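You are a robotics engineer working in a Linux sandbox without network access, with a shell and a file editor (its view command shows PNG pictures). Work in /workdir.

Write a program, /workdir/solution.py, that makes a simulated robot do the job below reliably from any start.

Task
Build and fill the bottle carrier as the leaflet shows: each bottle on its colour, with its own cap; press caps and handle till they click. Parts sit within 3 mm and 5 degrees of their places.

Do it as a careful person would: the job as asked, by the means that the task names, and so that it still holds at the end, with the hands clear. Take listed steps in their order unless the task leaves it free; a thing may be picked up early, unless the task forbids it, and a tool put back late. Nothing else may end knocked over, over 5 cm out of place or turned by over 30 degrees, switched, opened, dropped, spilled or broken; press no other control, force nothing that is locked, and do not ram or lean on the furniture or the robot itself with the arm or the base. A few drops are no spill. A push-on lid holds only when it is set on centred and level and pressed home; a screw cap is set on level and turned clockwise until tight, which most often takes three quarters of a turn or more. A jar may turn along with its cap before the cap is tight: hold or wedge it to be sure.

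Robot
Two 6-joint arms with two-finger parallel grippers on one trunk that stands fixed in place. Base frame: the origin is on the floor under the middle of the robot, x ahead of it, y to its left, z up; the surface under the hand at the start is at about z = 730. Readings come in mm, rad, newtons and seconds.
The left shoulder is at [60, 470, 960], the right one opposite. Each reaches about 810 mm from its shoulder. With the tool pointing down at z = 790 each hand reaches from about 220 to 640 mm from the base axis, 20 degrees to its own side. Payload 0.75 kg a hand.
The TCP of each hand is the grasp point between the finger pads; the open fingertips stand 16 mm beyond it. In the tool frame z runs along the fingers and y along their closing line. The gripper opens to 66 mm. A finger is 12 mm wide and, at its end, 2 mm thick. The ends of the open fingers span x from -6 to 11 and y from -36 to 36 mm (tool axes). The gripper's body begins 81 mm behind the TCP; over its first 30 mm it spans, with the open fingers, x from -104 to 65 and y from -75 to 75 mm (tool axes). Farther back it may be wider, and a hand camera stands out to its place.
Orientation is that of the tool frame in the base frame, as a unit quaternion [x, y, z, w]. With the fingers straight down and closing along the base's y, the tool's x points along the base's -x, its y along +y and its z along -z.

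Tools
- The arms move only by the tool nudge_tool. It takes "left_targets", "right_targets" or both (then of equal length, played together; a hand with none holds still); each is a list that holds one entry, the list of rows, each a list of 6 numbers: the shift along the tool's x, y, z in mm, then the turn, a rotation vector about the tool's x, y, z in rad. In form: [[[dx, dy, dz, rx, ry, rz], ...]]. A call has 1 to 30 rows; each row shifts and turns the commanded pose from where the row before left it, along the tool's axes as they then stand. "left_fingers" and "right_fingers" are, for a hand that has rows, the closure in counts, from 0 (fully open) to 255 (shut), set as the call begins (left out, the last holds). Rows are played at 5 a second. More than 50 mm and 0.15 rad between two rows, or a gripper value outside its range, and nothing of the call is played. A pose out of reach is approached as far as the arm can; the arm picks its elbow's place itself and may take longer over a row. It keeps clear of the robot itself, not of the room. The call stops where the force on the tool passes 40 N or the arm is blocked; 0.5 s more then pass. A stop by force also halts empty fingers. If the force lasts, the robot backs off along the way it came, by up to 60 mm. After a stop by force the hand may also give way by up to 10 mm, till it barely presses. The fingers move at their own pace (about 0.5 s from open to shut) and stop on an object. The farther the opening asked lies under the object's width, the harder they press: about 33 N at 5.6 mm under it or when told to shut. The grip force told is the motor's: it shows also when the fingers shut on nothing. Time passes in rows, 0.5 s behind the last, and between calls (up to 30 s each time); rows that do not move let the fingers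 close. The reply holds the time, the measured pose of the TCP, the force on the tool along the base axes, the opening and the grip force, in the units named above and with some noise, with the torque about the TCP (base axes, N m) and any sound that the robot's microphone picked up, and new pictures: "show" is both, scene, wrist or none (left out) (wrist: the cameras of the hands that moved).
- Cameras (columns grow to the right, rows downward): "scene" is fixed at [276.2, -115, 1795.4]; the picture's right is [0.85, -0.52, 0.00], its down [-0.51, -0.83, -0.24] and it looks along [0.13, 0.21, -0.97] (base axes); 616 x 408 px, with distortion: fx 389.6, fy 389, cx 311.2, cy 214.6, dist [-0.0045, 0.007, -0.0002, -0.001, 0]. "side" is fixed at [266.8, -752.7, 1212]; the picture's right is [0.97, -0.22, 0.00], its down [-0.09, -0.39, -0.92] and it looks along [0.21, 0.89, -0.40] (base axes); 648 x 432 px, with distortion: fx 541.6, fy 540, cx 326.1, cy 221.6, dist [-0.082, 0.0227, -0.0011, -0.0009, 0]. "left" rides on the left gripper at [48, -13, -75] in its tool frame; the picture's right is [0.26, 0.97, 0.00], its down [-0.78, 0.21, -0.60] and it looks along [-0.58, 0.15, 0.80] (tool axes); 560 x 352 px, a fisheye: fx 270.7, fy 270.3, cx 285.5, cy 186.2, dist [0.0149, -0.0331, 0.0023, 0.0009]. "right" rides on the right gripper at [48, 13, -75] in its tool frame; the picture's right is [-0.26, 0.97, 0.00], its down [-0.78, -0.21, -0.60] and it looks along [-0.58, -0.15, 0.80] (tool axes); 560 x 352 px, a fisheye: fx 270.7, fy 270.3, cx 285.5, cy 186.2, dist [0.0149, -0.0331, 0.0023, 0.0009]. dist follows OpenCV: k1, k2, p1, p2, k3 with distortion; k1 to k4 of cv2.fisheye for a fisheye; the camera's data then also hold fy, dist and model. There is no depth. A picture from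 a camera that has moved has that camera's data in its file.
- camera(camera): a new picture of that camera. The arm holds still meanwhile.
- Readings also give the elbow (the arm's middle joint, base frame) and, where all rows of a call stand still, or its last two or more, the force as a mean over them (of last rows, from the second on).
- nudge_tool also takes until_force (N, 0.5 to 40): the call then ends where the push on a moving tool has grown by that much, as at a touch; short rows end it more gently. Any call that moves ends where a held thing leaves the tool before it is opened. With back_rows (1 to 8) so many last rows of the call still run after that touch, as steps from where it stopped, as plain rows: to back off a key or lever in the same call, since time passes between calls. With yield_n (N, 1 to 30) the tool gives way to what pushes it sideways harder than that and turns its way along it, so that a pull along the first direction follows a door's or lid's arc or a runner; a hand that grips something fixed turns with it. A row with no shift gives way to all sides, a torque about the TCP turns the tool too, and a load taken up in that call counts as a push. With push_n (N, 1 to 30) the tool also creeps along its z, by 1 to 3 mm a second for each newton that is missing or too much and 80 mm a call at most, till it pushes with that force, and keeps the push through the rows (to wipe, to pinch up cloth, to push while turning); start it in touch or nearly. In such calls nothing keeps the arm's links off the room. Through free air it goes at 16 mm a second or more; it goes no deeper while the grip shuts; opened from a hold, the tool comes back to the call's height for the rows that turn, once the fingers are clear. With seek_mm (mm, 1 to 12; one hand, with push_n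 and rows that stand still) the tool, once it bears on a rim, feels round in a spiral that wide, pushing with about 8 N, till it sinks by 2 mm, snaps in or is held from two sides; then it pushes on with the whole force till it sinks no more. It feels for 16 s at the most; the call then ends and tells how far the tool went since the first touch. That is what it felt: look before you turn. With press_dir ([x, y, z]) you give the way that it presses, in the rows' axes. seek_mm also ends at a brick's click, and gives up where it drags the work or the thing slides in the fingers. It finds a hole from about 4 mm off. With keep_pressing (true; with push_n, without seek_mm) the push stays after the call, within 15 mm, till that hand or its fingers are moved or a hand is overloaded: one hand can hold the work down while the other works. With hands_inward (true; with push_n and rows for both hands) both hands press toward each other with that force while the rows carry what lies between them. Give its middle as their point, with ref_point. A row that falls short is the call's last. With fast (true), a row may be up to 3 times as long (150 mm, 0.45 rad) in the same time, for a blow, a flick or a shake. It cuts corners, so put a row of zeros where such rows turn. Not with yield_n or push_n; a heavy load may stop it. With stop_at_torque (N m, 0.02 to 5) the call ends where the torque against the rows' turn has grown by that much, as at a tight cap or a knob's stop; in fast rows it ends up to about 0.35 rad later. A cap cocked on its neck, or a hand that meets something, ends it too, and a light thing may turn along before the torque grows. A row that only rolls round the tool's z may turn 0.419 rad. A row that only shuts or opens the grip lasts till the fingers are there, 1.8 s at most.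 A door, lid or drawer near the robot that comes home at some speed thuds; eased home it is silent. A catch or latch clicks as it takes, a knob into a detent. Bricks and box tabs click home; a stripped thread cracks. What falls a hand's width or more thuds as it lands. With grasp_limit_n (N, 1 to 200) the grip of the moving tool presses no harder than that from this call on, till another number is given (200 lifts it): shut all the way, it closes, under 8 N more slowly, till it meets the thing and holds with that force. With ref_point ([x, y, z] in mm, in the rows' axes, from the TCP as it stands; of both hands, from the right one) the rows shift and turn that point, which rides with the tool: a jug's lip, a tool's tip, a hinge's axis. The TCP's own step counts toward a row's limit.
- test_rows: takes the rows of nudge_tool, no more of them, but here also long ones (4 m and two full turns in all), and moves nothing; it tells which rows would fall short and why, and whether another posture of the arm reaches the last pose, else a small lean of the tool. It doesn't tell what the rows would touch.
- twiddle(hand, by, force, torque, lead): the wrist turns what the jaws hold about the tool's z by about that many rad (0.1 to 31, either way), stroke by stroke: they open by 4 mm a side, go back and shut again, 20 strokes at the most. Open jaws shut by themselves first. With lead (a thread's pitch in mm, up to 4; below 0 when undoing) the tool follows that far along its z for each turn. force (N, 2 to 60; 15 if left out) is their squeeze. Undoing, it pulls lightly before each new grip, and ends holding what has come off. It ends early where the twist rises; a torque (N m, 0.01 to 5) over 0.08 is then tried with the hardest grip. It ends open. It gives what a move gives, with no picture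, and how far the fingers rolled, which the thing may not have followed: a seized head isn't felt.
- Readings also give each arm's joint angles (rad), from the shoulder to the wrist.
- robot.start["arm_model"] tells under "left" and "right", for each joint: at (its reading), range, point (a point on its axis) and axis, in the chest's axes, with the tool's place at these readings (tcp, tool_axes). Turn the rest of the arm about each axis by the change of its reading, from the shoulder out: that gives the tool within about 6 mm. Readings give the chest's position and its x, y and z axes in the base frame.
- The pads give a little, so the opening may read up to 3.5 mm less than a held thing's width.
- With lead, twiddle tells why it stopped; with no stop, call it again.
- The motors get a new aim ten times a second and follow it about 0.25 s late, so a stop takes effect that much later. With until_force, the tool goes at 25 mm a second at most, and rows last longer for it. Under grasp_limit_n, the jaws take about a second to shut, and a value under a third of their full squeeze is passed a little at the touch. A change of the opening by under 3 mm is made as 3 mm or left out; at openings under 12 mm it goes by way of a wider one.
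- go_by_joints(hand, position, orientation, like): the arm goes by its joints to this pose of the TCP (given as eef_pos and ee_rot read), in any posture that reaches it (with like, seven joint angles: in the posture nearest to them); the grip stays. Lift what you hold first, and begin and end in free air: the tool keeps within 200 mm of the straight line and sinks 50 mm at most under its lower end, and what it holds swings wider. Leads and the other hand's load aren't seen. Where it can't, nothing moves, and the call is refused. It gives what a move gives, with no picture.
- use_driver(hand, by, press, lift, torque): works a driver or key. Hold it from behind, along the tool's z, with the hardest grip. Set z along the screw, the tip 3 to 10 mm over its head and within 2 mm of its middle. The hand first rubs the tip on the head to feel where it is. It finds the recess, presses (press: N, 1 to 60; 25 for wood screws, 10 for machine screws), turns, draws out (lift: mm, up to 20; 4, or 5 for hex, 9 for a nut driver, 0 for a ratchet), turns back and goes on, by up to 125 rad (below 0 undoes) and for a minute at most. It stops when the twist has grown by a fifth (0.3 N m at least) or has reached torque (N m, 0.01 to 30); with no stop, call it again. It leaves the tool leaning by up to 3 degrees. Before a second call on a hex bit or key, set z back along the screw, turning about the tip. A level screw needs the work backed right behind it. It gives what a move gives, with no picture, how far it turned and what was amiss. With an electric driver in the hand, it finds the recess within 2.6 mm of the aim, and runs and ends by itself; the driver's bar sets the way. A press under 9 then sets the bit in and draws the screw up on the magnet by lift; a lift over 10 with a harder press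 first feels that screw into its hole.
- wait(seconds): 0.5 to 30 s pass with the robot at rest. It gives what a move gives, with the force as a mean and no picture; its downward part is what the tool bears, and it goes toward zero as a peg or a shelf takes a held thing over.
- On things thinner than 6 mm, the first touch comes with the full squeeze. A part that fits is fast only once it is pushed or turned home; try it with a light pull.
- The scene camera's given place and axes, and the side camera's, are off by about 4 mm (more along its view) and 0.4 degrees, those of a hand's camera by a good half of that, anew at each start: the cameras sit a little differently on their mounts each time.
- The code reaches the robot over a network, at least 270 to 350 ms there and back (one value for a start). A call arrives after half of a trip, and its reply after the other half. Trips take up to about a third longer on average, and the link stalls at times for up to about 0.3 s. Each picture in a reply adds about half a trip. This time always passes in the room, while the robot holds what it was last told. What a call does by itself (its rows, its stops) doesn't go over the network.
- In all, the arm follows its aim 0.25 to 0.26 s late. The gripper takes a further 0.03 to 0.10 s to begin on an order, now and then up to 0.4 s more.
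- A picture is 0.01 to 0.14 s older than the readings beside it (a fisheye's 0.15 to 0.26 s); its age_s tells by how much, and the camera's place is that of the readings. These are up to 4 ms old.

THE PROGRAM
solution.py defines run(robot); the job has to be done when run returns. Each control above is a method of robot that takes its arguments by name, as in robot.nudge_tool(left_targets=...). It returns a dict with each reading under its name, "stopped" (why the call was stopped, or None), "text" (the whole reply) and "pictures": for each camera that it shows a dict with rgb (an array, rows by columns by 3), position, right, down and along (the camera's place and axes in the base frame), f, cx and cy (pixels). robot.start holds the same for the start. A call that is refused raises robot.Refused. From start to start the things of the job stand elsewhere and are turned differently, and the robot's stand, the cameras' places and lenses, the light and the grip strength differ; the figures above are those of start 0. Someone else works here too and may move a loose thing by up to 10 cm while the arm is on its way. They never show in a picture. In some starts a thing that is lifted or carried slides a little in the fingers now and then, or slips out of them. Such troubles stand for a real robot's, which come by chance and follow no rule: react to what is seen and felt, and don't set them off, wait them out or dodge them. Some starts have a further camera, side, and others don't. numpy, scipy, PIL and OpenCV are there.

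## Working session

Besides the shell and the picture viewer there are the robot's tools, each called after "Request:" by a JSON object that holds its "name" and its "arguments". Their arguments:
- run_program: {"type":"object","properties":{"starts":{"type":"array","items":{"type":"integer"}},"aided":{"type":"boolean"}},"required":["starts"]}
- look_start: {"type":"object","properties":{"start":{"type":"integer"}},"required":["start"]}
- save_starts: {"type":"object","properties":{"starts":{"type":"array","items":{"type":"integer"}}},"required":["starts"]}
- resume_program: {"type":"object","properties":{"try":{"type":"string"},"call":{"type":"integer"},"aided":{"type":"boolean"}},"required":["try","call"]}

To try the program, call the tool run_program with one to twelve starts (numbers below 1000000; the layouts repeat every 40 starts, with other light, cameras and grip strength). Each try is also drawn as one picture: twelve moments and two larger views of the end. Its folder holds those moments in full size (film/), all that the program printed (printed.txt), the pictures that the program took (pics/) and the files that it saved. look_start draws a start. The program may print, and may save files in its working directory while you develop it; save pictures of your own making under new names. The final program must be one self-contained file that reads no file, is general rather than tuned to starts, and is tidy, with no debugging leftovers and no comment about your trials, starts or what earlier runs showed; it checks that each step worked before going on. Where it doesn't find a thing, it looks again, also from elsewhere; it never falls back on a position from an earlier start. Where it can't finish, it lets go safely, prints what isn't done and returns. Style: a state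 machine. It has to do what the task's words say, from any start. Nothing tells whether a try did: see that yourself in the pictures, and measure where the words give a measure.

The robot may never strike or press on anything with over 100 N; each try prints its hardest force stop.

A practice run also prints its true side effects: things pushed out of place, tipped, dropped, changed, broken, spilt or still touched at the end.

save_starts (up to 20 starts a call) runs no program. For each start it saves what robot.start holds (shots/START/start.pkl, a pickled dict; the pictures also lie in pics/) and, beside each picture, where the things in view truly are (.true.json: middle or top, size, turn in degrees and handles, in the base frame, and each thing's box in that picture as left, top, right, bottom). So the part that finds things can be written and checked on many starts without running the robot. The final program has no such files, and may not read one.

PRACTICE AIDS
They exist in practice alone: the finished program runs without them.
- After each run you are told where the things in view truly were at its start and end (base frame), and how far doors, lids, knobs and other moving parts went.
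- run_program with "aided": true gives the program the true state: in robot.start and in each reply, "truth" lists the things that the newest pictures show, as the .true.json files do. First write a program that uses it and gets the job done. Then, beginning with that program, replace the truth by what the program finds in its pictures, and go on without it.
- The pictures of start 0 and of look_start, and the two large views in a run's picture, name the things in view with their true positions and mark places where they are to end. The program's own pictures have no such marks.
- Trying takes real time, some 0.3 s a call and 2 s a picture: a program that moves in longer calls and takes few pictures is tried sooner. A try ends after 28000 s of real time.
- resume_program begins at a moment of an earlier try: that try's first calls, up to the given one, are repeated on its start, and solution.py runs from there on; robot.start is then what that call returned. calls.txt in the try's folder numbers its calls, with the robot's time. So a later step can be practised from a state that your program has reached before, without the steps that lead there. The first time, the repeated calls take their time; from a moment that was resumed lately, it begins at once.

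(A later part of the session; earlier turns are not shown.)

Request:
{"name": "run_program", "arguments": {"starts": [88,89,90,91,92,93,94,95,96,97,98,99]}}

```text
start 88: the program ran to its end; ended at 1502 s after 799 calls; force stops 0; side effects: none; picture: runs/044_start88/film.png
truly, at the start (base frame, mm): plywood carrier base middle [470.0, -12.0, 755.0], turned 2.0 degrees; long divider middle [575.0, -298.0, 766.0], turned -96.0 degrees; short divider middle [525.0, -248.0, 766.0], turned -96.0 degrees; short divider middle [470.0, -242.0, 766.0], turned -96.0 degrees; picnic name plate middle [482.0, -367.0, 765.0], turned -96.0 degrees; red juice bottle middle [575.0, 275.0, 789.0], turned -90.0 degrees; orange juice bottle middle [652.0, 351.0, 789.0], turned -90.0 degrees; yellow juice bottle middle [575.0, 199.0, 789.0], turned -90.0 degrees; green juice bottle middle [652.0, 199.0, 789.0], turned -90.0 degrees; blue juice bottle middle [575.0, 351.0, 789.0], turned -90.0 degrees; purple juice bottle middle [652.0, 275.0, 789.0], turned -90.0 degrees; red juice cap middle [513.0, 187.0, 744.0], turned -90.0 degrees; orange juice cap middle [465.0, 223.0, 744.0], turned -90.0 degrees; yellow juice cap middle [426.0, 413.0, 738.0], turned -10.0 degrees; green juice cap middle [465.0, 363.0, 744.0], turned -90.0 degrees; blue juice cap middle [513.0, 257.0, 744.0], turned -90.0 degrees
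truly, at the end (base frame, mm): plywood carrier base middle [304.0, -15.0, 755.0], turned -85.0 degrees; long divider middle [308.0, -14.0, 767.0], turned -85.0 degrees; short divider middle [306.0, 17.0, 767.0], turned -175.0 degrees; short divider middle [310.0, -47.0, 767.0], turned -175.0 degrees; picnic name plate middle [234.0, -21.0, 771.0], turned -85.0 degrees; red juice bottle middle [336.0, 52.0, 790.0], turned -100.0 degrees; orange juice bottle middle [341.0, -11.0, 790.0], turned -145.0 degrees; yellow juice bottle middle [345.0, -76.0, 790.0], turned -85.0 degrees; green juice bottle middle [270.0, 47.0, 790.0], turned -130.0 degrees; blue juice bottle middle [275.0, -17.0, 790.0], turned -115.0 degrees; purple juice bottle middle [279.0, -81.0, 790.0], turned -160.0 degrees; red juice cap middle [336.0, 52.0, 842.0], turned -70.0 degrees; orange juice cap middle [341.0, -11.0, 842.0], turned -115.0 degrees; yellow juice cap middle [345.0, -76.0, 842.0], turned 26.0 degrees; green juice cap middle [270.0, 47.0, 842.0], turned 141.0 degrees; blue juice cap middle [275.0, -17.0, 842.0], turned -114.0 degrees

start 89: the program ran to its end; ended at 1322 s after 700 calls; force stops 0; side effects: none; picture: runs/044_start89/film.png
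truly, at the start (base frame, mm): plywood carrier base middle [509.0, 10.0, 755.0], turned -21.0 degrees; long divider middle [585.0, -274.0, 766.0], turned -98.0 degrees; short divider middle [537.0, -222.0, 766.0], turned -98.0 degrees; short divider middle [483.0, -214.0, 766.0], turned -98.0 degrees; picnic name plate middle [490.0, -339.0, 765.0], turned -98.0 degrees; red juice bottle middle [575.0, 275.0, 789.0], turned -90.0 degrees; orange juice bottle middle [652.0, 351.0, 789.0], turned -90.0 degrees; yellow juice bottle middle [575.0, 199.0, 789.0], turned -90.0 degrees; green juice bottle middle [652.0, 199.0, 789.0], turned -90.0 degrees; blue juice bottle middle [575.0, 351.0, 789.0], turned -90.0 degrees; purple juice bottle middle [652.0, 275.0, 789.0], turned -90.0 degrees; red juice cap middle [504.0, 194.0, 744.0], turned 158.0 degrees; orange juice cap middle [377.0, 175.0, 738.0], turned 166.0 degrees; yellow juice cap middle [513.0, 327.0, 744.0], turned -90.0 degrees; green juice cap middle [465.0, 363.0, 744.0], turned -90.0 degrees; blue juice cap middle [513.0, 257.0, 744.0], turned -90.0 degrees
truly, at the end (base frame, mm): plywood carrier base middle [299.0, 21.0, 755.0], turned -90.0 degrees; long divider middle [303.0, 21.0, 767.0], turned -90.0 degrees; short divider middle [303.0, 53.0, 767.0], turned 180.0 degrees; short divider middle [302.0, -11.0, 767.0], turned 180.0 degrees; picnic name plate middle [229.0, 22.0, 771.0], turned -90.0 degrees; red juice bottle middle [335.0, 86.0, 790.0], turned -121.0 degrees; orange juice bottle middle [335.0, 21.0, 790.0], turned -121.0 degrees; yellow juice bottle middle [337.0, -43.0, 790.0], turned -91.0 degrees; green juice bottle middle [269.0, 84.0, 790.0], turned 150.0 degrees; blue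 juice bottle middle [270.0, 22.0, 790.0], turned -120.0 degrees; purple juice bottle middle [269.0, -42.0, 790.0], turned -151.0 degrees; red juice cap middle [335.0, 86.0, 842.0], turned 157.0 degrees; orange juice cap middle [335.0, 21.0, 842.0], turned 165.0 degrees; yellow juice cap middle [337.0, -43.0, 842.0], turned -91.0 degrees; green juice cap middle [269.0, 84.0, 842.0], turned 151.0 degrees; blue juice cap middle [270.0, 22.0, 842.0], turned -121.0 degrees

start 90: the program ran to its end; ended at 1326 s after 732 calls; force stops 0; side effects: none; picture: runs/044_start90/film.png
truly, at the start (base frame, mm): plywood carrier base middle [512.0, 53.0, 755.0], turned -92.0 degrees; long divider middle [528.0, -232.0, 766.0], turned -91.0 degrees; short divider middle [474.0, -186.0, 766.0], turned -91.0 degrees; short divider middle [419.0, -185.0, 766.0], turned -91.0 degrees; picnic name plate middle [441.0, -308.0, 765.0], turned -91.0 degrees; red juice bottle middle [537.0, 345.0, 789.0], turned -90.0 degrees; orange juice bottle middle [614.0, 421.0, 789.0], turned -90.0 degrees; yellow juice bottle middle [537.0, 269.0, 789.0], turned -90.0 degrees; green juice bottle middle [614.0, 269.0, 789.0], turned -90.0 degrees; blue juice bottle middle [537.0, 421.0, 789.0], turned -90.0 degrees; purple juice bottle middle [614.0, 345.0, 789.0], turned -90.0 degrees; red juice cap middle [475.0, 257.0, 744.0], turned -90.0 degrees; orange juice cap middle [427.0, 293.0, 744.0], turned -90.0 degrees; yellow juice cap middle [475.0, 397.0, 744.0], turned -90.0 degrees; green juice cap middle [418.0, 382.0, 744.0], turned -119.0 degrees; blue juice cap middle [475.0, 327.0, 744.0], turned -90.0 degrees
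truly, at the end (base frame, mm): plywood carrier base middle [320.0, 32.0, 755.0], turned -85.0 degrees; long divider middle [325.0, 33.0, 767.0], turned -85.0 degrees; short divider middle [321.0, 64.0, 767.0], turned -175.0 degrees; short divider middle [327.0, 0.0, 767.0], turned -175.0 degrees; picnic name plate middle [250.0, 26.0, 771.0], turned -85.0 degrees; red juice bottle middle [351.0, 98.0, 790.0], turned -115.0 degrees; orange juice bottle middle [358.0, 34.0, 790.0], turned -145.0 degrees; yellow juice bottle middle [362.0, -28.0, 790.0], turned -130.0 degrees; green juice bottle middle [286.0, 93.0, 790.0], turned -131.0 degrees; blue juice bottle middle [292.0, 29.0, 790.0], turned -130.0 degrees; purple juice bottle middle [296.0, -35.0, 790.0], turned -131.0 degrees; red juice cap middle [351.0, 98.0, 842.0], turned -70.0 degrees; orange juice cap middle [358.0, 34.0, 842.0], turned -129.0 degrees; yellow juice cap middle [362.0, -28.0, 842.0], turned 170.0 degrees; green juice cap middle [286.0, 93.0, 842.0], turned -179.0 degrees; blue juice cap middle [292.0, 29.0, 842.0], turned -131.0 degrees

start 91: the program ran to its end; ended at 1254 s after 716 calls; force stops 0; side effects: none; picture: runs/044_start91/film.png
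truly, at the start (base frame, mm): plywood carrier base middle [634.0, 115.0, 755.0], turned -95.0 degrees; long divider middle [572.0, -185.0, 766.0], turned -90.0 degrees; short divider middle [517.0, -140.0, 766.0], turned -90.0 degrees; short divider middle [462.0, -139.0, 766.0], turned -90.0 degrees; picnic name plate middle [486.0, -262.0, 765.0], turned -90.0 degrees; red juice bottle middle [575.0, 375.0, 789.0], turned -90.0 degrees; orange juice bottle middle [652.0, 451.0, 789.0], turned -90.0 degrees; yellow juice bottle middle [575.0, 299.0, 789.0], turned -90.0 degrees; green juice bottle middle [652.0, 299.0, 789.0], turned -90.0 degrees; blue juice bottle middle [575.0, 451.0, 789.0], turned -90.0 degrees; purple juice bottle middle [652.0, 375.0, 789.0], turned -90.0 degrees; red juice cap middle [513.0, 287.0, 744.0], turned -90.0 degrees; orange juice cap middle [358.0, 319.0, 738.0], turned -175.0 degrees; yellow juice cap middle [440.0, 519.0, 738.0], turned 126.0 degrees; green juice cap middle [465.0, 463.0, 744.0], turned -90.0 degrees; blue juice cap middle [513.0, 357.0, 744.0], turned -90.0 degrees
truly, at the end (base frame, mm): plywood carrier base middle [309.0, 27.0, 755.0], turned -88.0 degrees; long divider middle [314.0, 27.0, 767.0], turned -88.0 degrees; short divider middle [313.0, 59.0, 767.0], turned -178.0 degrees; short divider middle [314.0, -5.0, 767.0], turned -178.0 degrees; picnic name plate middle [238.0, 24.0, 771.0], turned -88.0 degrees; red juice bottle middle [345.0, 92.0, 790.0], turned -133.0 degrees; orange juice bottle middle [346.0, 29.0, 790.0], turned -119.0 degrees; yellow juice bottle middle [349.0, -35.0, 790.0], turned -133.0 degrees; green juice bottle middle [279.0, 90.0, 790.0], turned -133.0 degrees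; blue juice bottle middle [282.0, 26.0, 790.0], turned -133.0 degrees; purple juice bottle middle [283.0, -38.0, 790.0], turned -148.0 degrees; red juice cap middle [345.0, 92.0, 842.0], turned -74.0 degrees; orange juice cap middle [346.0, 29.0, 842.0], turned 157.0 degrees; yellow juice cap middle [349.0, -35.0, 842.0], turned -23.0 degrees; green juice cap middle [279.0, 90.0, 842.0], turned -86.0 degrees; blue juice cap middle [282.0, 26.0, 842.0], turned -133.0 degrees

start 92: the program ran to its end; ended at 1293 s after 722 calls; force stops 0; side effects: none; picture: runs/044_start92/film.png
truly, at the start (base frame, mm): plywood carrier base middle [496.0, -13.0, 755.0], turned 2.0 degrees; long divider middle [583.0, -297.0, 766.0], turned -95.0 degrees; short divider middle [532.0, -247.0, 766.0], turned -95.0 degrees; short divider middle [478.0, -243.0, 766.0], turned -95.0 degrees; picnic name plate middle [492.0, -367.0, 765.0], turned -95.0 degrees; red juice bottle middle [575.0, 275.0, 789.0], turned -90.0 degrees; orange juice bottle middle [652.0, 351.0, 789.0], turned -90.0 degrees; yellow juice bottle middle [575.0, 199.0, 789.0], turned -90.0 degrees; green juice bottle middle [652.0, 199.0, 789.0], turned -90.0 degrees; blue juice bottle middle [575.0, 351.0, 789.0], turned -90.0 degrees; purple juice bottle middle [652.0, 275.0, 789.0], turned -90.0 degrees; red juice cap middle [513.0, 187.0, 744.0], turned -90.0 degrees; orange juice cap middle [384.0, 135.0, 738.0], turned -31.0 degrees; yellow juice cap middle [513.0, 327.0, 744.0], turned -90.0 degrees; green juice cap middle [429.0, 424.0, 738.0], turned -97.0 degrees; blue juice cap middle [456.0, 356.0, 744.0], turned -121.0 degrees
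truly, at the end (base frame, mm): plywood carrier base middle [325.0, -3.0, 755.0], turned 82.0 degrees; long divider middle [321.0, -2.0, 767.0], turned -98.0 degrees; short divider middle [316.0, -35.0, 767.0], turned 172.0 degrees; short divider middle [326.0, 30.0, 767.0], turned 172.0 degrees; picnic name plate middle [395.0, -12.0, 771.0], turned 82.0 degrees; red juice bottle middle [279.0, -62.0, 790.0], turned -157.0 degrees; orange juice bottle middle [289.0, 1.0, 790.0], turned -143.0 degrees; yellow juice bottle middle [297.0, 65.0, 790.0], turned -98.0 degrees; green juice bottle middle [345.0, -70.0, 790.0], turned -127.0 degrees; blue juice bottle middle [354.0, -6.0, 790.0], turned -127.0 degrees; purple juice bottle middle [363.0, 57.0, 790.0], turned 128.0 degrees; red juice cap middle [279.0, -62.0, 842.0], turned -97.0 degrees; orange juice cap middle [289.0, 1.0, 842.0], turned 22.0 degrees; yellow juice cap middle [297.0, 65.0, 842.0], turned -128.0 degrees; green juice cap middle [345.0, -70.0, 842.0], turned 122.0 degrees; blue juice cap middle [354.0, -6.0, 842.0], turned 172.0 degrees

start 93: the program ran to its end; ended at 1413 s after 763 calls; force stops 0; side effects: none; picture: runs/044_start93/film.png
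truly, at the start (base frame, mm): plywood carrier base middle [509.0, 8.0, 755.0], turned -71.0 degrees; long divider middle [515.0, -290.0, 766.0], turned -93.0 degrees; short divider middle [462.0, -242.0, 766.0], turned -93.0 degrees; short divider middle [407.0, -239.0, 766.0], turned -93.0 degrees; picnic name plate middle [425.0, -363.0, 765.0], turned -93.0 degrees; red juice bottle middle [539.0, 294.0, 789.0], turned -91.0 degrees; orange juice bottle middle [617.0, 369.0, 789.0], turned -91.0 degrees; yellow juice bottle middle [538.0, 218.0, 789.0], turned -91.0 degrees; green juice bottle middle [615.0, 217.0, 789.0], turned -91.0 degrees; blue juice bottle middle [540.0, 370.0, 789.0], turned -91.0 degrees; purple juice bottle middle [616.0, 293.0, 789.0], turned -91.0 degrees; red juice cap middle [476.0, 207.0, 744.0], turned -91.0 degrees; orange juice cap middle [285.0, 212.0, 738.0], turned 137.0 degrees; yellow juice cap middle [478.0, 347.0, 744.0], turned -91.0 degrees; green juice cap middle [430.0, 383.0, 744.0], turned -91.0 degrees; blue juice cap middle [454.0, 278.0, 744.0], turned 93.0 degrees
truly, at the end (base frame, mm): plywood carrier base middle [307.0, 22.0, 755.0], turned -89.0 degrees; long divider middle [311.0, 22.0, 767.0], turned -89.0 degrees; short divider middle [311.0, 54.0, 767.0], turned -179.0 degrees; short divider middle [312.0, -11.0, 767.0], turned -179.0 degrees; picnic name plate middle [237.0, 21.0, 771.0], turned -89.0 degrees; red juice bottle middle [344.0, 85.0, 790.0], turned -119.0 degrees; orange juice bottle middle [343.0, 22.0, 790.0], turned -134.0 degrees; yellow juice bottle middle [346.0, -44.0, 790.0], turned -89.0 degrees; green juice bottle middle [277.0, 85.0, 790.0], turned -89.0 degrees; blue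 juice bottle middle [277.0, 20.0, 790.0], turned -119.0 degrees; purple juice bottle middle [280.0, -44.0, 790.0], turned -164.0 degrees; red juice cap middle [344.0, 85.0, 842.0], turned -73.0 degrees; orange juice cap middle [343.0, 22.0, 842.0], turned 124.0 degrees; yellow juice cap middle [346.0, -44.0, 842.0], turned -74.0 degrees; green juice cap middle [277.0, 85.0, 842.0], turned 135.0 degrees; blue juice cap middle [277.0, 20.0, 842.0], turned 50.0 degrees

start 94: the program ran to its end; ended at 1291 s after 740 calls; force stops 0; side effects: none; picture: runs/044_start94/film.png
truly, at the start (base frame, mm): plywood carrier base middle [511.0, 8.0, 755.0], turned -15.0 degrees; long divider middle [576.0, -277.0, 766.0], turned -85.0 degrees; short divider middle [517.0, -237.0, 766.0], turned -85.0 degrees; short divider middle [462.0, -242.0, 766.0], turned -85.0 degrees; picnic name plate middle [498.0, -362.0, 765.0], turned -85.0 degrees; red juice bottle middle [575.0, 275.0, 789.0], turned -90.0 degrees; orange juice bottle middle [652.0, 351.0, 789.0], turned -90.0 degrees; yellow juice bottle middle [575.0, 199.0, 789.0], turned -90.0 degrees; green juice bottle middle [652.0, 199.0, 789.0], turned -90.0 degrees; blue juice bottle middle [575.0, 351.0, 789.0], turned -90.0 degrees; purple juice bottle middle [652.0, 275.0, 789.0], turned -90.0 degrees; red juice cap middle [513.0, 187.0, 744.0], turned -90.0 degrees; orange juice cap middle [372.0, 190.0, 738.0], turned -163.0 degrees; yellow juice cap middle [428.0, 414.0, 738.0], turned 179.0 degrees; green juice cap middle [453.0, 353.0, 744.0], turned 116.0 degrees; blue juice cap middle [513.0, 257.0, 744.0], turned -90.0 degrees
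truly, at the end (base frame, mm): plywood carrier base middle [311.0, 28.0, 755.0], turned -88.0 degrees; long divider middle [315.0, 28.0, 767.0], turned -88.0 degrees; short divider middle [313.0, 59.0, 767.0], turned -178.0 degrees; short divider middle [316.0, -5.0, 767.0], turned -178.0 degrees; picnic name plate middle [241.0, 26.0, 771.0], turned -88.0 degrees; red juice bottle middle [346.0, 92.0, 790.0], turned -118.0 degrees; orange juice bottle middle [349.0, 29.0, 790.0], turned -119.0 degrees; yellow juice bottle middle [351.0, -36.0, 790.0], turned -89.0 degrees; green juice bottle middle [279.0, 91.0, 790.0], turned 153.0 degrees; blue juice bottle middle [282.0, 27.0, 790.0], turned -133.0 degrees; purple juice bottle middle [285.0, -38.0, 790.0], turned -148.0 degrees; red juice cap middle [346.0, 92.0, 842.0], turned -60.0 degrees; orange juice cap middle [349.0, 29.0, 842.0], turned -176.0 degrees; yellow juice cap middle [351.0, -36.0, 842.0], turned 45.0 degrees; green juice cap middle [279.0, 91.0, 842.0], turned 42.0 degrees; blue juice cap middle [282.0, 27.0, 842.0], turned -133.0 degrees

start 95: the program ran to its end; ended at 1363 s after 727 calls; force stops 0; side effects: none; picture: runs/044_start95/film.png
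truly, at the start (base frame, mm): plywood carrier base middle [494.0, 21.0, 755.0], turned 175.0 degrees; long divider middle [586.0, -261.0, 766.0], turned -91.0 degrees; short divider middle [532.0, -215.0, 766.0], turned -91.0 degrees; short divider middle [477.0, -214.0, 766.0], turned -91.0 degrees; picnic name plate middle [499.0, -337.0, 765.0], turned -91.0 degrees; red juice bottle middle [587.0, 279.0, 789.0], turned -92.0 degrees; orange juice bottle middle [666.0, 352.0, 789.0], turned -92.0 degrees; yellow juice bottle middle [585.0, 203.0, 789.0], turned -92.0 degrees; green juice bottle middle [662.0, 200.0, 789.0], turned -92.0 degrees; blue juice bottle middle [585.0, 365.0, 789.0], turned -8.0 degrees; purple juice bottle middle [664.0, 276.0, 789.0], turned -92.0 degrees; red juice cap middle [522.0, 192.0, 744.0], turned -92.0 degrees; orange juice cap middle [367.0, 177.0, 738.0], turned 60.0 degrees; yellow juice cap middle [526.0, 332.0, 744.0], turned -92.0 degrees; green juice cap middle [480.0, 370.0, 744.0], turned -92.0 degrees; blue juice cap middle [524.0, 262.0, 744.0], turned -92.0 degrees
truly, at the end (base frame, mm): plywood carrier base middle [322.0, 20.0, 755.0], turned 95.0 degrees; long divider middle [318.0, 19.0, 767.0], turned -84.0 degrees; short divider middle [321.0, -13.0, 767.0], turned -175.0 degrees; short divider middle [314.0, 51.0, 767.0], turned -175.0 degrees; picnic name plate middle [392.0, 27.0, 771.0], turned 95.0 degrees; red juice bottle middle [292.0, -48.0, 790.0], turned -131.0 degrees; orange juice bottle middle [284.0, 17.0, 790.0], turned -131.0 degrees; yellow juice bottle middle [280.0, 80.0, 790.0], turned -86.0 degrees; green juice bottle middle [357.0, -42.0, 790.0], turned -160.0 degrees; blue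 juice bottle middle [350.0, 23.0, 790.0], turned -32.0 degrees; purple juice bottle middle [344.0, 86.0, 790.0], turned 138.0 degrees; red juice cap middle [292.0, -48.0, 842.0], turned -86.0 degrees; orange juice cap middle [284.0, 17.0, 842.0], turned 49.0 degrees; yellow juice cap middle [280.0, 80.0, 842.0], turned -132.0 degrees; green juice cap middle [357.0, -42.0, 842.0], turned 139.0 degrees; blue juice cap middle [350.0, 23.0, 842.0], turned -117.0 degrees

start 96: the program ran to its end; ended at 1519 s after 808 calls; force stops 0; side effects: none; picture: runs/044_start96/film.png
truly, at the start (base frame, mm): plywood carrier base middle [461.0, 15.0, 755.0], turned 26.0 degrees; long divider middle [587.0, -301.0, 766.0], turned -96.0 degrees; short divider middle [538.0, -250.0, 766.0], turned -96.0 degrees; short divider middle [483.0, -244.0, 766.0], turned -96.0 degrees; picnic name plate middle [495.0, -369.0, 765.0], turned -96.0 degrees; red juice bottle middle [580.0, 292.0, 789.0], turned -87.0 degrees; orange juice bottle middle [653.0, 372.0, 789.0], turned -87.0 degrees; yellow juice bottle middle [584.0, 216.0, 789.0], turned -87.0 degrees; green juice bottle middle [661.0, 220.0, 789.0], turned -87.0 degrees; blue juice bottle middle [576.0, 368.0, 789.0], turned -87.0 degrees; purple juice bottle middle [657.0, 296.0, 789.0], turned -87.0 degrees; red juice cap middle [523.0, 201.0, 744.0], turned -87.0 degrees; orange juice cap middle [455.0, 294.0, 744.0], turned -120.0 degrees; yellow juice cap middle [515.0, 341.0, 744.0], turned -87.0 degrees; green juice cap middle [465.0, 374.0, 744.0], turned -87.0 degrees; blue juice cap middle [519.0, 271.0, 744.0], turned -87.0 degrees
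truly, at the end (base frame, mm): plywood carrier base middle [324.0, 26.0, 755.0], turned 88.0 degrees; long divider middle [320.0, 26.0, 767.0], turned -92.0 degrees; short divider middle [318.0, -6.0, 767.0], turned 178.0 degrees; short divider middle [321.0, 58.0, 767.0], turned 178.0 degrees; picnic name plate middle [394.0, 23.0, 771.0], turned 88.0 degrees; red juice bottle middle [285.0, -38.0, 790.0], turned -137.0 degrees; orange juice bottle middle [287.0, 27.0, 790.0], turned -135.0 degrees; yellow juice bottle middle [291.0, 91.0, 790.0], turned -91.0 degrees; green juice bottle middle [352.0, -40.0, 790.0], turned -168.0 degrees; blue juice bottle middle [353.0, 23.0, 790.0], turned -120.0 degrees; purple juice bottle middle [356.0, 88.0, 790.0], turned 142.0 degrees; red juice cap middle [285.0, -38.0, 842.0], turned -106.0 degrees; orange juice cap middle [287.0, 27.0, 842.0], turned 172.0 degrees; yellow juice cap middle [291.0, 91.0, 842.0], turned -135.0 degrees; green juice cap middle [352.0, -40.0, 842.0], turned -86.0 degrees; blue juice cap middle [353.0, 23.0, 842.0], turned -119.0 degrees

start 97: the program ran to its end; ended at 1283 s after 713 calls; force stops 0; side effects: none; picture: runs/044_start97/film.png
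truly, at the start (base frame, mm): plywood carrier base middle [490.0, 109.0, 755.0], turned 144.0 degrees; long divider middle [580.0, -185.0, 766.0], turned -90.0 degrees; short divider middle [525.0, -140.0, 766.0], turned -90.0 degrees; short divider middle [470.0, -140.0, 766.0], turned -90.0 degrees; picnic name plate middle [495.0, -263.0, 765.0], turned -90.0 degrees; red juice bottle middle [577.0, 382.0, 789.0], turned -91.0 degrees; orange juice bottle middle [656.0, 456.0, 789.0], turned -91.0 degrees; yellow juice bottle middle [575.0, 306.0, 789.0], turned -91.0 degrees; green juice bottle middle [652.0, 304.0, 789.0], turned -91.0 degrees; blue juice bottle middle [585.0, 473.0, 789.0], turned -4.0 degrees; purple juice bottle middle [654.0, 380.0, 789.0], turned -91.0 degrees; red juice cap middle [513.0, 296.0, 744.0], turned -91.0 degrees; orange juice cap middle [466.0, 333.0, 744.0], turned -91.0 degrees; yellow juice cap middle [516.0, 436.0, 744.0], turned -91.0 degrees; green juice cap middle [469.0, 473.0, 744.0], turned -91.0 degrees; blue juice cap middle [514.0, 366.0, 744.0], turned -91.0 degrees
truly, at the end (base frame, mm): plywood carrier base middle [321.0, 34.0, 755.0], turned 94.0 degrees; long divider middle [317.0, 34.0, 767.0], turned -86.0 degrees; short divider middle [319.0, 2.0, 767.0], turned -176.0 degrees; short divider middle [314.0, 65.0, 767.0], turned -176.0 degrees; picnic name plate middle [391.0, 39.0, 771.0], turned 94.0 degrees; red juice bottle middle [289.0, -34.0, 790.0], turned -131.0 degrees; orange juice bottle middle [284.0, 31.0, 790.0], turned -151.0 degrees; yellow juice bottle middle [279.0, 94.0, 790.0], turned -117.0 degrees; green juice bottle middle [353.0, -27.0, 790.0], turned -146.0 degrees;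 blue juice bottle middle [351.0, 36.0, 790.0], turned -45.0 degrees; purple juice bottle middle [345.0, 101.0, 790.0], turned -132.0 degrees; red juice cap middle [289.0, -34.0, 842.0], turned -102.0 degrees; orange juice cap middle [284.0, 31.0, 842.0], turned -132.0 degrees; yellow juice cap middle [279.0, 94.0, 842.0], turned -145.0 degrees; green juice cap middle [353.0, -27.0, 842.0], turned 138.0 degrees; blue juice cap middle [351.0, 36.0, 842.0], turned -132.0 degrees

start 98: the program ran to its end; ended at 1271 s after 708 calls; force stops 0; side effects: none; picture: runs/044_start98/film.png
truly, at the start (base frame, mm): plywood carrier base middle [559.0, 108.0, 755.0], turned -95.0 degrees; long divider middle [580.0, -185.0, 766.0], turned -90.0 degrees; short divider middle [525.0, -140.0, 766.0], turned -90.0 degrees; short divider middle [470.0, -140.0, 766.0], turned -90.0 degrees; picnic name plate middle [495.0, -263.0, 765.0], turned -90.0 degrees; red juice bottle middle [576.0, 383.0, 789.0], turned -90.0 degrees; orange juice bottle middle [653.0, 460.0, 789.0], turned -90.0 degrees; yellow juice bottle middle [577.0, 307.0, 789.0], turned -90.0 degrees; green juice bottle middle [654.0, 308.0, 789.0], turned -90.0 degrees; blue juice bottle middle [576.0, 459.0, 789.0], turned -90.0 degrees; purple juice bottle middle [653.0, 384.0, 789.0], turned -90.0 degrees; red juice cap middle [515.0, 295.0, 744.0], turned -90.0 degrees; orange juice cap middle [369.0, 325.0, 738.0], turned 80.0 degrees; yellow juice cap middle [514.0, 435.0, 744.0], turned -90.0 degrees; green juice cap middle [466.0, 471.0, 744.0], turned -90.0 degrees; blue juice cap middle [514.0, 365.0, 744.0], turned -90.0 degrees
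truly, at the end (base frame, mm): plywood carrier base middle [307.0, 20.0, 755.0], turned -88.0 degrees; long divider middle [311.0, 20.0, 767.0], turned -88.0 degrees; short divider middle [310.0, 52.0, 767.0], turned -178.0 degrees; short divider middle [312.0, -12.0, 767.0], turned -178.0 degrees; picnic name plate middle [236.0, 19.0, 771.0], turned -88.0 degrees; red juice bottle middle [341.0, 86.0, 790.0], turned -118.0 degrees; orange juice bottle middle [343.0, 22.0, 790.0], turned -177.0 degrees; yellow juice bottle middle [346.0, -42.0, 790.0], turned -132.0 degrees; green juice bottle middle [276.0, 82.0, 790.0], turned -134.0 degrees; blue juice bottle middle [278.0, 19.0, 790.0], turned -132.0 degrees; purple juice bottle middle [280.0, -45.0, 790.0], turned -162.0 degrees; red juice cap middle [341.0, 86.0, 842.0], turned -88.0 degrees; orange juice cap middle [343.0, 22.0, 842.0], turned 51.0 degrees; yellow juice cap middle [346.0, -42.0, 842.0], turned -104.0 degrees; green juice cap middle [276.0, 82.0, 842.0], turned 136.0 degrees; blue juice cap middle [278.0, 19.0, 842.0], turned -145.0 degrees

start 99: the program ran to its end; ended at 1261 s after 678 calls; force stops 0; side effects: none; picture: runs/044_start99/film.png
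truly, at the start (base frame, mm): plywood carrier base middle [577.0, 72.0, 755.0], turned -166.0 degrees; long divider middle [580.0, -185.0, 766.0], turned -90.0 degrees; short divider middle [525.0, -140.0, 766.0], turned -90.0 degrees; short divider middle [470.0, -140.0, 766.0], turned -90.0 degrees; picnic name plate middle [495.0, -263.0, 765.0], turned -90.0 degrees; red juice bottle middle [575.0, 375.0, 789.0], turned -90.0 degrees; orange juice bottle middle [652.0, 451.0, 789.0], turned -90.0 degrees; yellow juice bottle middle [575.0, 299.0, 789.0], turned -90.0 degrees; green juice bottle middle [652.0, 299.0, 789.0], turned -90.0 degrees; blue juice bottle middle [575.0, 451.0, 789.0], turned -90.0 degrees; purple juice bottle middle [652.0, 375.0, 789.0], turned -90.0 degrees; red juice cap middle [513.0, 287.0, 744.0], turned -90.0 degrees; orange juice cap middle [467.0, 235.0, 738.0], turned -176.0 degrees; yellow juice cap middle [513.0, 427.0, 744.0], turned -90.0 degrees; green juice cap middle [462.0, 430.0, 744.0], turned 82.0 degrees; blue juice cap middle [513.0, 357.0, 744.0], turned -90.0 degrees
truly, at the end (base frame, mm): plywood carrier base middle [312.0, 29.0, 755.0], turned -90.0 degrees; long divider middle [317.0, 29.0, 767.0], turned -90.0 degrees; short divider middle [317.0, 62.0, 767.0], turned 180.0 degrees; short divider middle [317.0, -3.0, 767.0], turned 180.0 degrees; picnic name plate middle [241.0, 30.0, 771.0], turned -90.0 degrees; red juice bottle middle [349.0, 93.0, 790.0], turned -120.0 degrees; orange juice bottle middle [350.0, 29.0, 790.0], turned -135.0 degrees; yellow juice bottle middle [350.0, -35.0, 790.0], turned -136.0 degrees; green juice bottle middle [283.0, 93.0, 790.0], turned -135.0 degrees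; blue juice bottle middle [282.0, 31.0, 790.0], turned -135.0 degrees; purple juice bottle middle [282.0, -34.0, 790.0], turned -151.0 degrees; red juice cap middle [349.0, 93.0, 842.0], turned -75.0 degrees; orange juice cap middle [350.0, 29.0, 842.0], turned -146.0 degrees; yellow juice cap middle [350.0, -35.0, 842.0], turned -90.0 degrees; green juice cap middle [283.0, 93.0, 842.0], turned 22.0 degrees; blue juice cap middle [282.0, 31.0, 842.0], turned -135.0 degrees
```

```bash
cd /workdir; for d in runs/044_start*; do echo "=== $d"; grep -c -i 'snap\|click' $d/out.txt; grep -v '^ \|^==\|^END\|^CHECK' $d/out.txt | head -20; done
```

```text
=== runs/044_start88
7
grasp: the purple cap is not as it was seen
The carrier is built and filled.
=== runs/044_start89
7
The carrier is built and filled.
=== runs/044_start90
7
grasp: the green cap is not as it was seen
The carrier is built and filled.
=== runs/044_start91
7
The carrier is built and filled.
=== runs/044_start92
7
The carrier is built and filled.
=== runs/044_start93
7
The carrier is built and filled.
=== runs/044_start94
7
The carrier is built and filled.
=== runs/044_start95
7
The carrier is built and filled.
=== runs/044_start96
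7
carry: the short divider is not seen in the fingers
The carrier is built and filled.
=== runs/044_start97
7
The carrier is built and filled.
=== runs/044_start98
7
The carrier is built and filled.
=== runs/044_start99
7
The carrier is built and filled.
```

```bash
cd /workdir; cat > /tmp/t044.txt <<EOF
88 304 -15 -85 336 52 341 -11 345 -76 270 47 275 -17 279 -81
89 299 21 -90 335 86 335 21 337 -43 269 84 270 22 269 -42
90 320 32 -85 351 98 358 34 362 -28 286 93 292 29 296 -35
91 309 27 -88 345 92 346 29 349 -35 279 90 282 26 283 -38
92 325 -3 82 279 -62 289 1 297 65 345 -70 354 -6 363 57
93 307 22 -89 344 85 343 22 346 -44 277 85 277 20 280 -44
94 311 28 -88 346 92 349 29 351 -36 279 91 282 27 285 -38
95 322 20 95 292 -48 284 17 280 80 357 -42 350 23 344 86
96 324 26 88 285 -38 287 27 291 91 352 -40 353 23 356 88
97 321 34 94 289 -34 284 31 279 94 353 -27 351 36 345 101
98 307 20 -88 341 86 343 22 346 -42 276 82 278 19 280 -45
99 312 29 -90 349 93 350 29 350 -35 283 93 282 31 282 -34
EOF
python3 dev/err.py < /tmp/t044.txt; cat dev/err.py; wc -l src/*.py
```

```text
88 [0.2 0.8 2.  0.7 0.8 2.2] max 2.2 mean [-0.3 -0.8]
89 [1.8 1.5 0.5 1.8 1.1 1.8] max 1.8 mean [-0.3 -1. ]
90 [1.3 1.4 1.1 0.3 0.6 1.4] max 1.4 mean [ 0.5 -0.4]
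91 [0.8 0.8 0.7 0.7 1.5 0.3] max 1.5 mean [-0.2  0.5]
92 [0.8 1.7 0.6 0.8 1.2 1.1] max 1.7 mean [-0.  -0.6]
93 [1.8 1.6 2.7 0.6 2.1 1.6] max 2.7 mean [ 1.4 -0.4]
94 [1.3 0.6 1.4 1.3 0.5 1.1] max 1.4 mean [ 0.7 -0.2]
95 [2.  0.7 1.1 1.3 0.6 0.8] max 2.0 mean [-0.3 -0.3]
96 [1.5 0.6 2.3 2.  2.1 1.6] max 2.3 mean [-0.9 -1.2]
97 [1.8 0.6 1.2 1.2 1.6 1.2] max 1.8 mean [-0.2 -0.3]
98 [1.4 1.6 1.  1.  0.5 0.8] max 1.6 mean [-0.2 -0.8]
99 [0.5 0.5 0.5 0.5 2.5 1.8] max 2.5 mean [-0.5 -0.5]
"""bottle errors from the reported end positions: each line = start, base x y yaw, then x y of red orange yellow green blue purple"""
import sys,numpy as np
D=np.array([(64.*(i%3-1),33. if i<3 else -33.) for i in range(6)])
for l in sys.stdin:
    v=[float(x) for x in l.split()]
    if not v: continue
    s,bx,by,yaw=v[:4]; P=np.reshape(v[4:],(6,2)); best=None
    def err(a):
        R=np.array([[np.cos(a),-np.sin(a)],[np.sin(a),np.cos(a)]]); return (P-[bx,by])@R-[0,4.5]-D
    e=err(np.radians(yaw)); n=np.linalg.norm(e,axis=1)
    print(int(s),n.round(1),'max',n.max().round(1),'mean',e.mean(0).round(1))
   118 src/a_geometry.py
   304 src/b_shapes.py
   353 src/c_belief.py
   413 src/d_arm.py
   308 src/e_parts.py
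   146 src/f_search.py
   228 src/g_scene.py
   200 src/h_plan.py
   431 src/i_job.py
  2501 total
```

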